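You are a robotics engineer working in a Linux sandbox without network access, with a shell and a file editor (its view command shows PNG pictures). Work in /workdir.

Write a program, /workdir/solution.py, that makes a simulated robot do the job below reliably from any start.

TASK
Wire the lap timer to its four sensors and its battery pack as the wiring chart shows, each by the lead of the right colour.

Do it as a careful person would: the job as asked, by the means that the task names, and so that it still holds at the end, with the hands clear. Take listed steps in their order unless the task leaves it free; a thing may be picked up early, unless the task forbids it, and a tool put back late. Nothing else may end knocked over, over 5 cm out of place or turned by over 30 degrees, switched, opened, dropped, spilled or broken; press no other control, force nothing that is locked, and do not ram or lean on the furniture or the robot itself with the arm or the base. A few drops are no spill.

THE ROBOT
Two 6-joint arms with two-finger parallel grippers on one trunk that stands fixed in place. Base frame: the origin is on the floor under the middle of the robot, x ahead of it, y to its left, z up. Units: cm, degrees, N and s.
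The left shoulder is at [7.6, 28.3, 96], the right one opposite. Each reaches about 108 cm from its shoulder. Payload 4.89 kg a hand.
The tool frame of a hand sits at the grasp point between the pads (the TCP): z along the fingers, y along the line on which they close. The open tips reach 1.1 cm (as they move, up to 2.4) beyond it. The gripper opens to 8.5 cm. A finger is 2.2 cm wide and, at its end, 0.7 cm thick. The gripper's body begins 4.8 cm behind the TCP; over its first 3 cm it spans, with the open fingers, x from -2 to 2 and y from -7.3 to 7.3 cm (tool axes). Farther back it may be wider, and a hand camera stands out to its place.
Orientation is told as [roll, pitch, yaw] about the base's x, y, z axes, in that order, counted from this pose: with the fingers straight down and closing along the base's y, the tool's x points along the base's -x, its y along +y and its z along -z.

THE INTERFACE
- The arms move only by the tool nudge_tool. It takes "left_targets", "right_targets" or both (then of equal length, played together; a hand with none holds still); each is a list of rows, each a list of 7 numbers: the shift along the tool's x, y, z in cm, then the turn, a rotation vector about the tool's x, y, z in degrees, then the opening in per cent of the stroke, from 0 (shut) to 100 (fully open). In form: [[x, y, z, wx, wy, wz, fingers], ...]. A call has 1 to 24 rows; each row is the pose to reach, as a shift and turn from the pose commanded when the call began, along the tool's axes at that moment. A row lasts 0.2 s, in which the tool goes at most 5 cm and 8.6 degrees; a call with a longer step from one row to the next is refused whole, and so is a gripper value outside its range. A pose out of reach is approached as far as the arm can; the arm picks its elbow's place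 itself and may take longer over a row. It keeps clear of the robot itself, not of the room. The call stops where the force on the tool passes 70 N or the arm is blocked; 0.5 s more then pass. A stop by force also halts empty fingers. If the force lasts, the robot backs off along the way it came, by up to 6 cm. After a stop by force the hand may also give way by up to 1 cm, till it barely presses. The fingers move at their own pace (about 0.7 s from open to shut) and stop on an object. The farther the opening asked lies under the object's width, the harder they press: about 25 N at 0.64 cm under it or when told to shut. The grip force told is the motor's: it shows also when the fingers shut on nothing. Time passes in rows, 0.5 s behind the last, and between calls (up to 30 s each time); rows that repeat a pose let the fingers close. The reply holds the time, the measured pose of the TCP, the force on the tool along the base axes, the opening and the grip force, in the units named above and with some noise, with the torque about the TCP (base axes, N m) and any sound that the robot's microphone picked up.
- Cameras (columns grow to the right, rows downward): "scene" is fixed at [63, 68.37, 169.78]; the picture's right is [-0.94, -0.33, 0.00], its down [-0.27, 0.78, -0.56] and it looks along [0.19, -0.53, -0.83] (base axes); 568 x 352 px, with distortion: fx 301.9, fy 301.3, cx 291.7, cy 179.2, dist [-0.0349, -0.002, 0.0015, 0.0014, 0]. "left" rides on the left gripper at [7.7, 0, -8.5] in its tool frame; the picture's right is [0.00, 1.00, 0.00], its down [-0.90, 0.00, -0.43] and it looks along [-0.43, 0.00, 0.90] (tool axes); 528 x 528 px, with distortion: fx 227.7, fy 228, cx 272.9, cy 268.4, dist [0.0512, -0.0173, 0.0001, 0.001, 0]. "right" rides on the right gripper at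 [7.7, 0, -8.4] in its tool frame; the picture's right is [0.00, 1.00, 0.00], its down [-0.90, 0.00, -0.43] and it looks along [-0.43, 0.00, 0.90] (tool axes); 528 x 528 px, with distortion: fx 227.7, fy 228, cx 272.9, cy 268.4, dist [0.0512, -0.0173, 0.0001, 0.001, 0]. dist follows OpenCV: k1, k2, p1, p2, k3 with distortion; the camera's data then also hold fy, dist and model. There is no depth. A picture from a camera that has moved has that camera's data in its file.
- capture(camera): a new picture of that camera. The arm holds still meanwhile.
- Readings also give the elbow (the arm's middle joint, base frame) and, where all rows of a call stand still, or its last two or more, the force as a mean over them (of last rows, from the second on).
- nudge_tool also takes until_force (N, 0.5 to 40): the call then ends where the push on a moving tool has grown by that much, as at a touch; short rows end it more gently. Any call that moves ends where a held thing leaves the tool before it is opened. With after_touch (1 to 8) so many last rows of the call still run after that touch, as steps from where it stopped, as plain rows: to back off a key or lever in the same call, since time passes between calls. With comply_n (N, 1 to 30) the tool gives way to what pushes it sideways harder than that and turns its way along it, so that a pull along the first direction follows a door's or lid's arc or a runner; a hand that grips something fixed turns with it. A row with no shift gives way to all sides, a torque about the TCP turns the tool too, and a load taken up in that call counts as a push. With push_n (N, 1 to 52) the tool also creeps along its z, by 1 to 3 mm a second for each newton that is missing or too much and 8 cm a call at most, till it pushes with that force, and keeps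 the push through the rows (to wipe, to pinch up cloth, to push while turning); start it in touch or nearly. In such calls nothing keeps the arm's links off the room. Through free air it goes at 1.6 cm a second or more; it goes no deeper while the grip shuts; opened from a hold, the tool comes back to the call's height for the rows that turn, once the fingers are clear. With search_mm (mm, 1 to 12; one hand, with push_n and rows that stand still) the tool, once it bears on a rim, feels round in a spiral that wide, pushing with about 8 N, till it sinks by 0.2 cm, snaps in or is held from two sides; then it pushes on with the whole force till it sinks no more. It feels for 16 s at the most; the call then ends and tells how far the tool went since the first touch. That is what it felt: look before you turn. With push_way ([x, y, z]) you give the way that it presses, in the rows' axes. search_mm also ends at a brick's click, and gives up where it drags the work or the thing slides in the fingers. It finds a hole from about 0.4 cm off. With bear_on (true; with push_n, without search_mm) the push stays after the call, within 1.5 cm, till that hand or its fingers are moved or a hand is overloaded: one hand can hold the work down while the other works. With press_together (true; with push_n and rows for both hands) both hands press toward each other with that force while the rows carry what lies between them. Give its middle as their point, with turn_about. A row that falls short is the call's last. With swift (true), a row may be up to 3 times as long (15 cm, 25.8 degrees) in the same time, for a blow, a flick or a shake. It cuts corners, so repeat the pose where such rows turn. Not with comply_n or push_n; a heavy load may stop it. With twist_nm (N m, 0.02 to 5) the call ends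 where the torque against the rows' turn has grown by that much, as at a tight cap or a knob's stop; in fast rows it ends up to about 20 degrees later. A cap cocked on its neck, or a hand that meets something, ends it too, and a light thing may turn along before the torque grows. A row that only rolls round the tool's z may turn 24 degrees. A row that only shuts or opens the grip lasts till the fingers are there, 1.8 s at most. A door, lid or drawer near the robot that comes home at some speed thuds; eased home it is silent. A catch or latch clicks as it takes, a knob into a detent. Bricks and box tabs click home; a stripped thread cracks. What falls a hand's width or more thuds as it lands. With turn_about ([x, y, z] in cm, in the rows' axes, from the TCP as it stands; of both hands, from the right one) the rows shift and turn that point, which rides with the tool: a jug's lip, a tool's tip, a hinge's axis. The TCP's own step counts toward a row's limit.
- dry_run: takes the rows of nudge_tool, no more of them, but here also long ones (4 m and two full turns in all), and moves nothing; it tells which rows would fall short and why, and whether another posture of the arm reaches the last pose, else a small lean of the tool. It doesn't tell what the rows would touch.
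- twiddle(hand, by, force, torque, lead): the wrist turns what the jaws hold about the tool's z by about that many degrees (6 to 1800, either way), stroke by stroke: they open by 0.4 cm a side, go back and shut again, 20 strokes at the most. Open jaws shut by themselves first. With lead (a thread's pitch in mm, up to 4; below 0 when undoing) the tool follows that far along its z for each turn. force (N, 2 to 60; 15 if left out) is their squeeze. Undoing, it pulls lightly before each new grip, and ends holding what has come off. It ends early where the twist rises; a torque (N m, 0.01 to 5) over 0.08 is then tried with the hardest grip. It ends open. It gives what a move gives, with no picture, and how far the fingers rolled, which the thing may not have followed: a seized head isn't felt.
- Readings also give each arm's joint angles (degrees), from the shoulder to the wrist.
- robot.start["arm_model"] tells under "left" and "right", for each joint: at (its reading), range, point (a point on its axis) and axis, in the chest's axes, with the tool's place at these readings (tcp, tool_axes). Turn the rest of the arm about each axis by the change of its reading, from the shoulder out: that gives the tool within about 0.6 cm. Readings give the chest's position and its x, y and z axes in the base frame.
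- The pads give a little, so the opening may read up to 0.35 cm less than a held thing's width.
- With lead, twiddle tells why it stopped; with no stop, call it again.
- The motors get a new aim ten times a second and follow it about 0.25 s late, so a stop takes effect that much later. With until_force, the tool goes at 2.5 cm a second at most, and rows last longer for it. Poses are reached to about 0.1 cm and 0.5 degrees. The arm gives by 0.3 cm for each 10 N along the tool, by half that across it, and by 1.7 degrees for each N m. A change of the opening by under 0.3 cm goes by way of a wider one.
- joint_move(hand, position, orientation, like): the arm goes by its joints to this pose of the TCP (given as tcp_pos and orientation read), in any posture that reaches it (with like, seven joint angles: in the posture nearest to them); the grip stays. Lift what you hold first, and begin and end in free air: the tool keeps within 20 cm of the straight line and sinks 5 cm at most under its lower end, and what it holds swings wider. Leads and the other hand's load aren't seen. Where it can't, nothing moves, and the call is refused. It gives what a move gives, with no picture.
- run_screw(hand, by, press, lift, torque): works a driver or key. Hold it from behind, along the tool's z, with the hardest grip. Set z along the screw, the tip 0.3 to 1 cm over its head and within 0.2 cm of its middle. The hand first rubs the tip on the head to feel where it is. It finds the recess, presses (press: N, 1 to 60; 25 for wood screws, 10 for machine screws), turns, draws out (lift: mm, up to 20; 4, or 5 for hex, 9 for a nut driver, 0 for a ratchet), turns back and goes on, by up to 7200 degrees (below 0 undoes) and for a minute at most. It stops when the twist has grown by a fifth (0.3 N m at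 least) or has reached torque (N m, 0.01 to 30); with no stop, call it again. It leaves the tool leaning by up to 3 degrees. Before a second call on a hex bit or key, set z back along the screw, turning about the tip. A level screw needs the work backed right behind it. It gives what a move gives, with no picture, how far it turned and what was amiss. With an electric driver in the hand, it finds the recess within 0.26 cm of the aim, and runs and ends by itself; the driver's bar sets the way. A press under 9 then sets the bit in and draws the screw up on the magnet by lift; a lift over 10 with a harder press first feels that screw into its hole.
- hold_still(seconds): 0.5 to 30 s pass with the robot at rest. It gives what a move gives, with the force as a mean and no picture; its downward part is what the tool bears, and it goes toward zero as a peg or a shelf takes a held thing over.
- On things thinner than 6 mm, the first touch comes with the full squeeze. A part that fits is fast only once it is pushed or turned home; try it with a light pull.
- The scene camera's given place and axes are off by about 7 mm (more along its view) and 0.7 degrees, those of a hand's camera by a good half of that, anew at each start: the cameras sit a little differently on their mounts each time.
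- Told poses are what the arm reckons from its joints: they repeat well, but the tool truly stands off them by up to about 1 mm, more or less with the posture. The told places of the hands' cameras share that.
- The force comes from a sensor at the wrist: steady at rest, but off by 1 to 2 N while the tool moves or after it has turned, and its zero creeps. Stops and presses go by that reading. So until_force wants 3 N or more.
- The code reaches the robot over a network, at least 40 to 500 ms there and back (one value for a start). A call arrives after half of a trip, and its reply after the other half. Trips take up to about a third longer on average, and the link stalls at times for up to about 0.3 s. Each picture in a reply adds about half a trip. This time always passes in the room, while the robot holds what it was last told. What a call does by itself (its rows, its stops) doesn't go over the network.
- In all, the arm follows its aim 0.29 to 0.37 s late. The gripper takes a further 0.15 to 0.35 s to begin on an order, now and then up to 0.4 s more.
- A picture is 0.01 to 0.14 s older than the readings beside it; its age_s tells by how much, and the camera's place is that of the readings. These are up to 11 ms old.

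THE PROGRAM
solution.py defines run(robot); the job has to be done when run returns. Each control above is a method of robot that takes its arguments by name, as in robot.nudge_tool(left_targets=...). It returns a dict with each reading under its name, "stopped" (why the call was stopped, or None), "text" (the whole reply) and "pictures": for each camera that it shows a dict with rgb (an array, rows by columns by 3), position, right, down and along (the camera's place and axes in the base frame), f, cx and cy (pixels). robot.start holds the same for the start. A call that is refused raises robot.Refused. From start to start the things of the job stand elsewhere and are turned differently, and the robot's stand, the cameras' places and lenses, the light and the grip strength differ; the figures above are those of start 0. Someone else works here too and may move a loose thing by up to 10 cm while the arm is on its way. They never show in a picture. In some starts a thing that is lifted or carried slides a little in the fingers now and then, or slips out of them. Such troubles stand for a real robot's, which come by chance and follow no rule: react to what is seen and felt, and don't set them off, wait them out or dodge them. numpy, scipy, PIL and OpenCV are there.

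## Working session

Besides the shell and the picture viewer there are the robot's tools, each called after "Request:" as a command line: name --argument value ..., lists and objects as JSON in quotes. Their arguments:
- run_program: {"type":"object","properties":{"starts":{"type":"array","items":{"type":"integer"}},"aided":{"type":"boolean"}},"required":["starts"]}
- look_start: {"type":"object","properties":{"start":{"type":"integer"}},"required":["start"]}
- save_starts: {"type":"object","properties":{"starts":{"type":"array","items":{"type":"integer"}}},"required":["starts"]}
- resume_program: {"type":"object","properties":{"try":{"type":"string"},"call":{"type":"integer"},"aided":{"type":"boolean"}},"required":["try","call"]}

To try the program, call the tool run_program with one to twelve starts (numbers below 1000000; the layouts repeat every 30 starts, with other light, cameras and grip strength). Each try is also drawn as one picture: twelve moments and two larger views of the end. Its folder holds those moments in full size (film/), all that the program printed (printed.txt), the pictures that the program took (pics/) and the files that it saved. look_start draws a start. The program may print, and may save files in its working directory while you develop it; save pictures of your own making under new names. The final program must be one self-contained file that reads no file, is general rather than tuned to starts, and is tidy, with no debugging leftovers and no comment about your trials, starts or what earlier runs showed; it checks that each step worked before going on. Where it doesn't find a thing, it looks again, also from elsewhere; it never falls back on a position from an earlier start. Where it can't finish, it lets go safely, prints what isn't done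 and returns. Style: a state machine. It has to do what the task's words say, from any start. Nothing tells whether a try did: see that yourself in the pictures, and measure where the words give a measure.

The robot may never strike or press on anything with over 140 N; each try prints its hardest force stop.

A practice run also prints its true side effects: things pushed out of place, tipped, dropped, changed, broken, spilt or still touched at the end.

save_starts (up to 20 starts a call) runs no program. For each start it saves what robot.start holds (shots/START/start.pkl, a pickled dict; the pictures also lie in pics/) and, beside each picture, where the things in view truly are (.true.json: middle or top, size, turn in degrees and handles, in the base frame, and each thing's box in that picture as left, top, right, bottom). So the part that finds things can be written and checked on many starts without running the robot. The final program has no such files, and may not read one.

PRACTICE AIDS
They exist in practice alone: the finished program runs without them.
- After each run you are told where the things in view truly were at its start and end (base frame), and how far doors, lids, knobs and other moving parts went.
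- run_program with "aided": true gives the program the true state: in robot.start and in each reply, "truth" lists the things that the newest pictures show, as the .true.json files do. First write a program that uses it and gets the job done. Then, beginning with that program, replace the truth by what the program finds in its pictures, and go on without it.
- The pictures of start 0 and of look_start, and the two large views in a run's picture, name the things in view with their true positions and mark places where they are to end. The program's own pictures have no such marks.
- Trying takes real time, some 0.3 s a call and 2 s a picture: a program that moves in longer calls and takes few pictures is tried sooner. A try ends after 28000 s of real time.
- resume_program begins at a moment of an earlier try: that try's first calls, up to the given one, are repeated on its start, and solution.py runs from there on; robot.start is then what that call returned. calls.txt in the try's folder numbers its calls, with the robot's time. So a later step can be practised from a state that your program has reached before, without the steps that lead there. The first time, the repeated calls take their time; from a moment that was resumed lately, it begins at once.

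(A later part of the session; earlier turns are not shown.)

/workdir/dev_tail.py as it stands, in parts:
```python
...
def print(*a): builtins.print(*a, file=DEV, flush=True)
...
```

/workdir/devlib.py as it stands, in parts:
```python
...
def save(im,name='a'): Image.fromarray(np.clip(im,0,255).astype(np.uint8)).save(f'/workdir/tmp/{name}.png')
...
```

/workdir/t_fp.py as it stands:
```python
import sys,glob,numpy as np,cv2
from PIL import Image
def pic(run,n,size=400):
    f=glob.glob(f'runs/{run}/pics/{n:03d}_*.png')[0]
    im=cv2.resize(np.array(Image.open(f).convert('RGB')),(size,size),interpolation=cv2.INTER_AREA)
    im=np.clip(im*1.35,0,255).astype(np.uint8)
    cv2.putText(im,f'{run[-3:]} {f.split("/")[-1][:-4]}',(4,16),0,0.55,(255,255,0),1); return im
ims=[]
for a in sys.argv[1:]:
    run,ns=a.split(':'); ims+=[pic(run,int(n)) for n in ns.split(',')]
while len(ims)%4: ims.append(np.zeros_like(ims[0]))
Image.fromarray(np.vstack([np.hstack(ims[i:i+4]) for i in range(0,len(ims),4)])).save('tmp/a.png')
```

```bash
cd /workdir; ls runs/037_start621/pics/*.png | xargs -n1 basename | tr '\n' ' '; python3 - <<'EOF'
from PIL import Image
import numpy as np
a=Image.open('runs/037_start621/pics/363_left.png').convert('RGB').resize((900,900),Image.LANCZOS)
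b=Image.open('runs/037_start621/film/11_996s.png').convert('RGB'); print(b.size)
w,h=b.size
b=b.crop((int(w*.3),int(h*.35),int(w*.7),int(h*.35)+int(w*.4))).resize((900,900),Image.LANCZOS)
Image.fromarray(np.hstack([np.array(a),np.array(b)])).save('tmp/a.png')
EOF
```

```text
000_left.png 000_right.png 000_scene.png 005_left.png 007_left.png 009_left.png 013_right.png 015_right.png 018_right.png 022_left.png 024_left.png 027_left.png 031_right.png 035_left.png 039_left.png 041_left.png 042_right.png 046_left.png 062_left.png 075_left.png 077_left.png 078_right.png 081_left.png 095_left.png 107_left.png 109_left.png 110_right.png 113_right.png 127_right.png 139_right.png 141_right.png 142_left.png 144_right.png 156_right.png 158_right.png 159_left.png 162_left.png 176_left.png 187_left.png 189_left.png 190_right.png 192_right.png 205_right.png 216_right.png 218_right.png 219_left.png 221_right.png 232_right.png 243_right.png 245_right.png 246_left.png 249_left.png 261_left.png 272_left.png 274_left.png 275_right.png 278_right.png 291_right.png 302_right.png 304_right.png 305_left.png 307_left.png 320_left.png 330_left.png 332_left.png 334_right.png 336_left.png 347_left.png 358_left.png 360_left.png 361_right.png 363_left.png 365_left.png 368_right.png (640, 400)
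```

View /workdir/tmp/a.png

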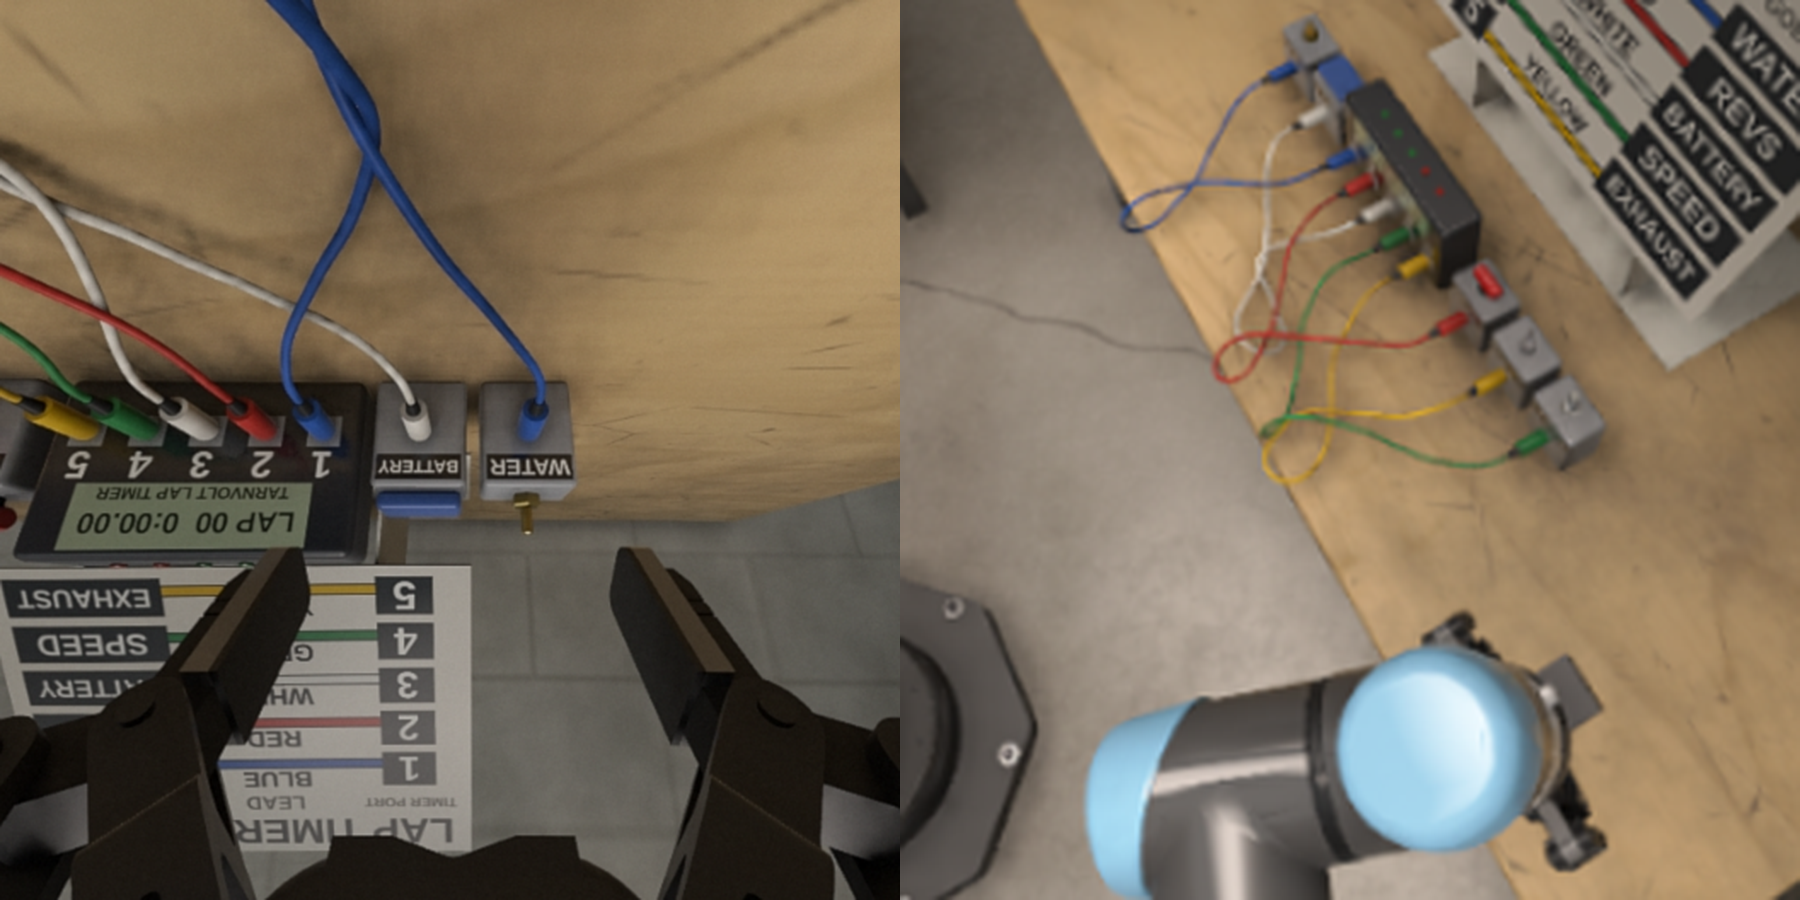

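```bash
cd /workdir; python3 - <<'EOF'
from PIL import Image
import numpy as np, glob
def crop(f):
    b=Image.open(f).convert('RGB'); w,h=b.size
    return np.array(b.crop((int(w*.42),int(h*.33),int(w*.67),int(h*.33)+int(w*.25))).resize((400,400),Image.LANCZOS))
def pic(run,n):
    return np.array(Image.open(glob.glob(f'runs/{run}/pics/{n:03d}_*.png')[0]).convert('RGB').resize((400,400),Image.LANCZOS))
r='037_start621'
top=[crop(f'runs/{r}/film/00_0s.png'),crop(f'runs/{r}/film/11_996s.png'),pic(r,144),pic(r,156)]
bot=[pic(r,158),pic(r,159),pic(r,278),pic(r,291)]
Image.fromarray(np.vstack([np.hstack(top),np.hstack(bot)])).save('tmp/a.png')
EOF
ls runs/036_start612/pics/*.png | xargs -n1 basename | sed 's/.png//' | tr '\n' ' '; echo; ls runs/036_start610/pics/*.png | xargs -n1 basename | sed 's/.png//' | tr '\n' ' '
```

```text
000_left 000_right 000_scene 005_left 007_left 010_left 013_right 016_right 018_right 022_left 025_left 027_left 031_right 035_left 039_left 042_left 043_right 046_left 063_left 076_left 078_left 079_right 082_left 096_left 108_left 110_left 111_right 113_right 129_right 140_right 142_right 143_left 146_right 158_right 169_right 171_right 173_left 175_left 188_left 199_left 201_left 202_right 205_right 218_right 229_right 231_right 232_left 234_left 248_left 258_left 260_left 261_right 264_left 274_left 276_left 277_right 281_left 294_left 304_left 306_left 307_right 309_right 322_right 332_right 334_right 335_left 338_right 349_right 360_right 362_right 363_left 365_left 367_left 370_right 
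000_left 000_right 000_scene 005_left 007_left 010_left 013_right 016_right 018_right 022_left 024_left 027_left 031_right 035_left 039_left 042_left 043_right 046_left 062_left 075_left 077_left 078_right 081_left 095_left 107_left 109_left 110_right 113_left 128_left 139_left 141_left 142_right 145_right 159_right 171_right 173_right 174_left 176_right 189_right 200_right 202_right 203_left 205_right 218_right 228_right 231_right 232_left 234_left 243_left 246_left 247_right 249_left 265_left 267_left 268_right 270_left 283_left 293_left 296_left 297_right 299_left 310_left 320_left 322_left 323_right 326_right 344_right 346_right 347_left 349_right 361_right 371_right 373_right 374_left 377_right 390_right 400_right 403_right 404_left 406_left 408_left 411_right 
```

View /workdir/tmp/a.png

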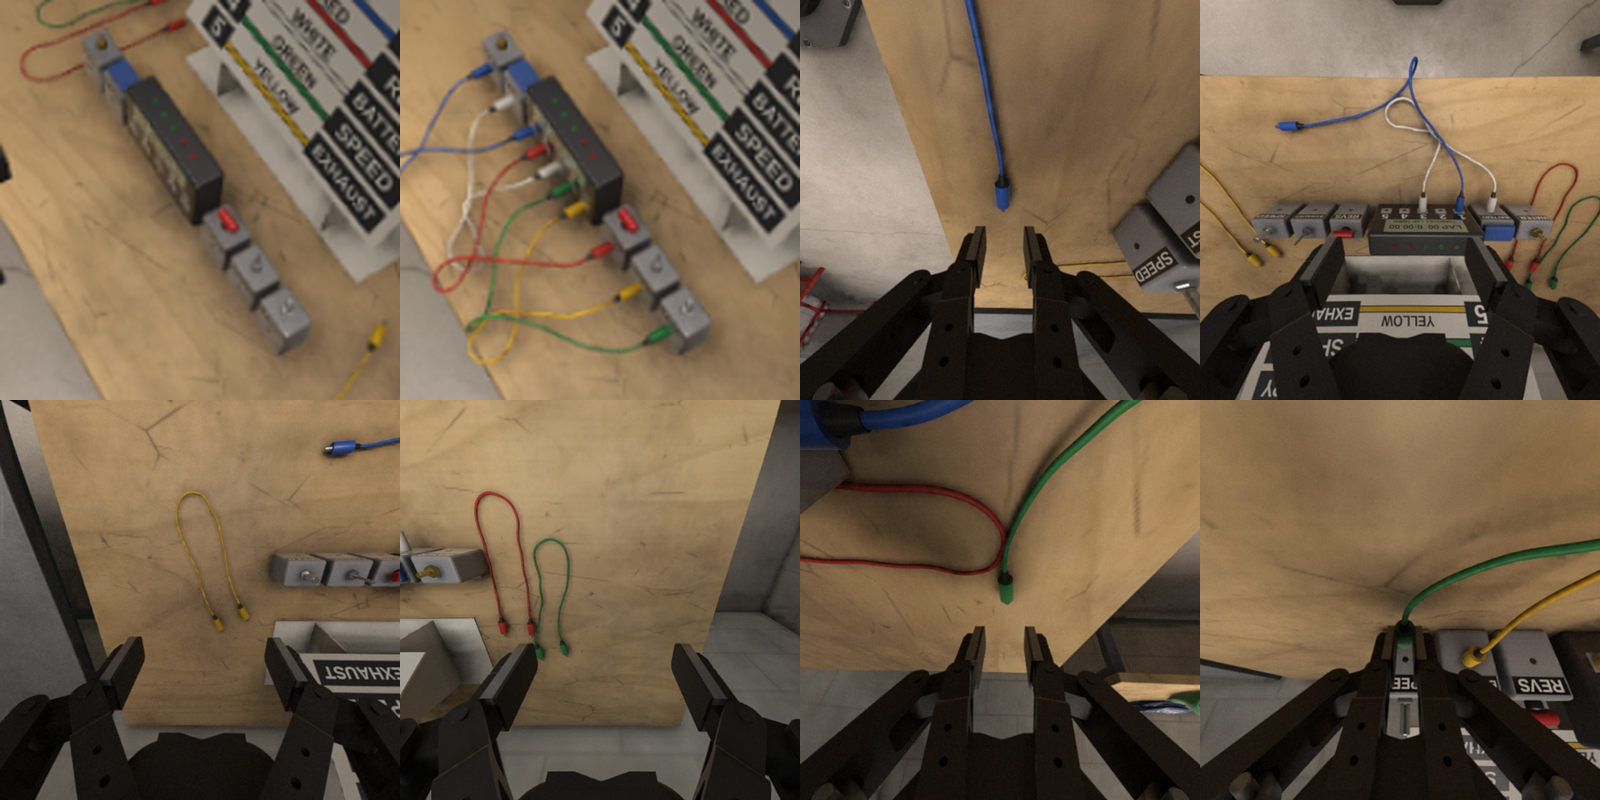

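```bash
cd /workdir; python3 t_fp.py 036_start612:264,274,276,281 036_start610:231,234,243,249; cmp solution.py runs/037_start621/solution.py && cmp solution.py runs/036_start610/solution.py && echo identical; grep -nE "open\(|pickle|imread|imwrite|truth|DEV_|np\.load|np\.save|import " solution.py; grep -nE "^\s*#" solution.py | grep -v -- '-----' ; grep -niE "start [0-9]|trial|earlier run|debug|TODO" solution.py; grep -n "print(" solution.py
```

```text
identical
5:import enum
6:import functools
7:import itertools
8:from dataclasses import dataclass, replace
10:import cv2
11:import numpy as np
12:from scipy import ndimage, optimize
13:from scipy.sparse import csgraph
14:from scipy.spatial.transform import Rotation
21:# A plug along its axis, from the middle of its barrel: boot, barrel, pin.
25:# The finger pads, in the tool frame.
558:# Tints are log(red / green) and log(green / blue); those of the leads are counted from that of the wood.
564:# The outline of a barrel: place along it, angle round it from where its front stands out, way out (along, across).
568:# Places along a plug's axis (cable, boot, barrel, pin and beyond), and how dark and colour there speak for a plug.
572:# How steeply a plug may stand on its pin where its cable holds up its tail; only a near picture tells.
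838:# The force sensor's zero shifts as the hand turns, so a call that is guarded by force turns only so far.
1330:        print("The lap timer and its five devices were not found.")
1346:        print("The wiring chart could not be read.")
1425:        print(f"{self.colour} lead: {reason}")
1637:                    print(f"{self.space.plugged.pop(socket)} lead: a plug has come out")
1674:        print("Not done: the " + ", ".join(undone) + " lead(s)." if undone else "All five leads are plugged in.")
1677:                print(f"Not sure: a plug of the {self.space.plugged[socket]} lead may not be fully home.")
```

View /workdir/tmp/a.png

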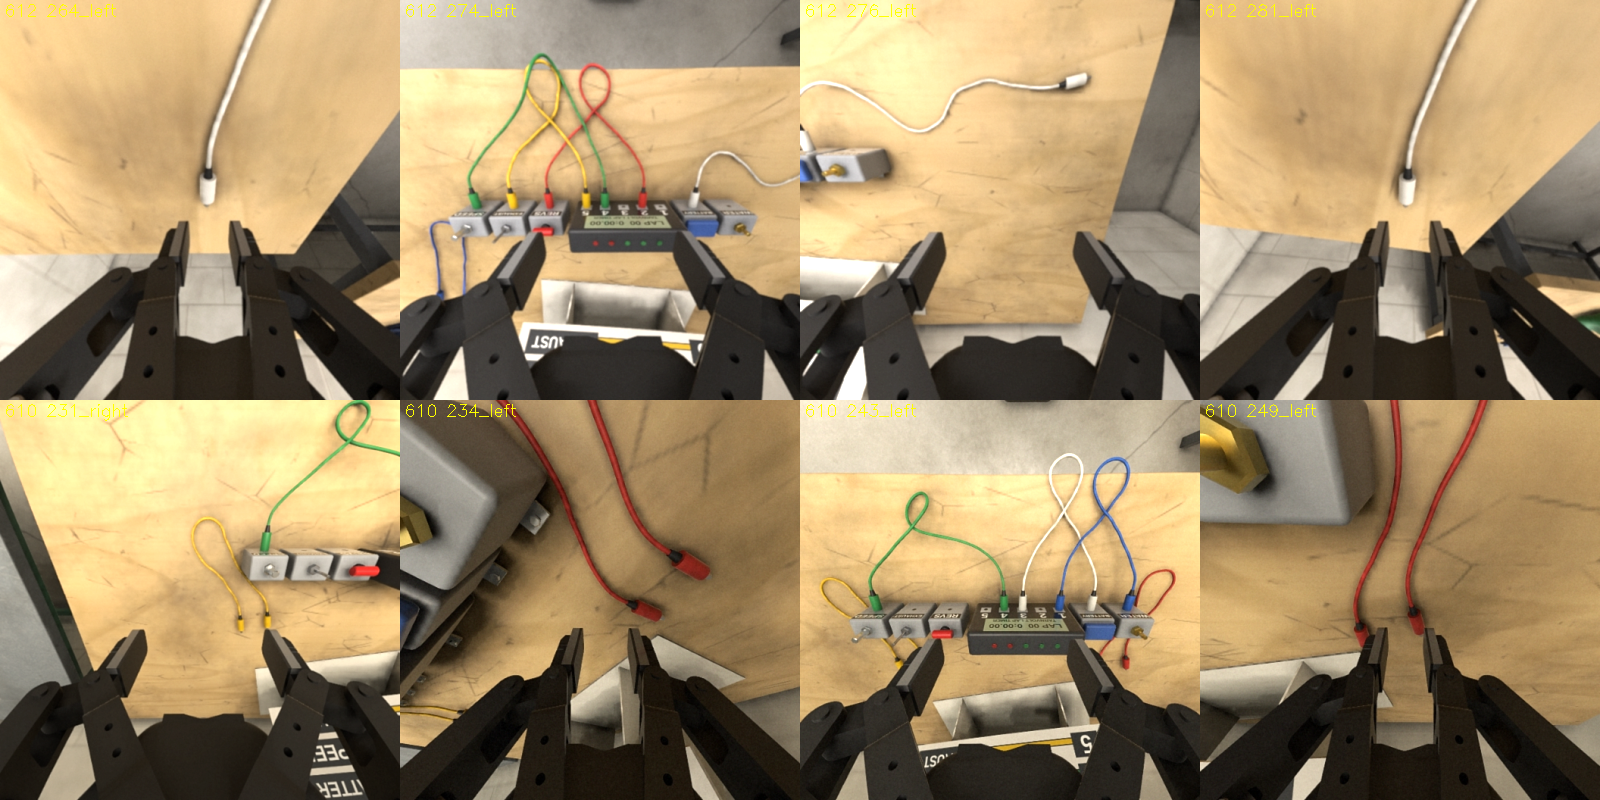

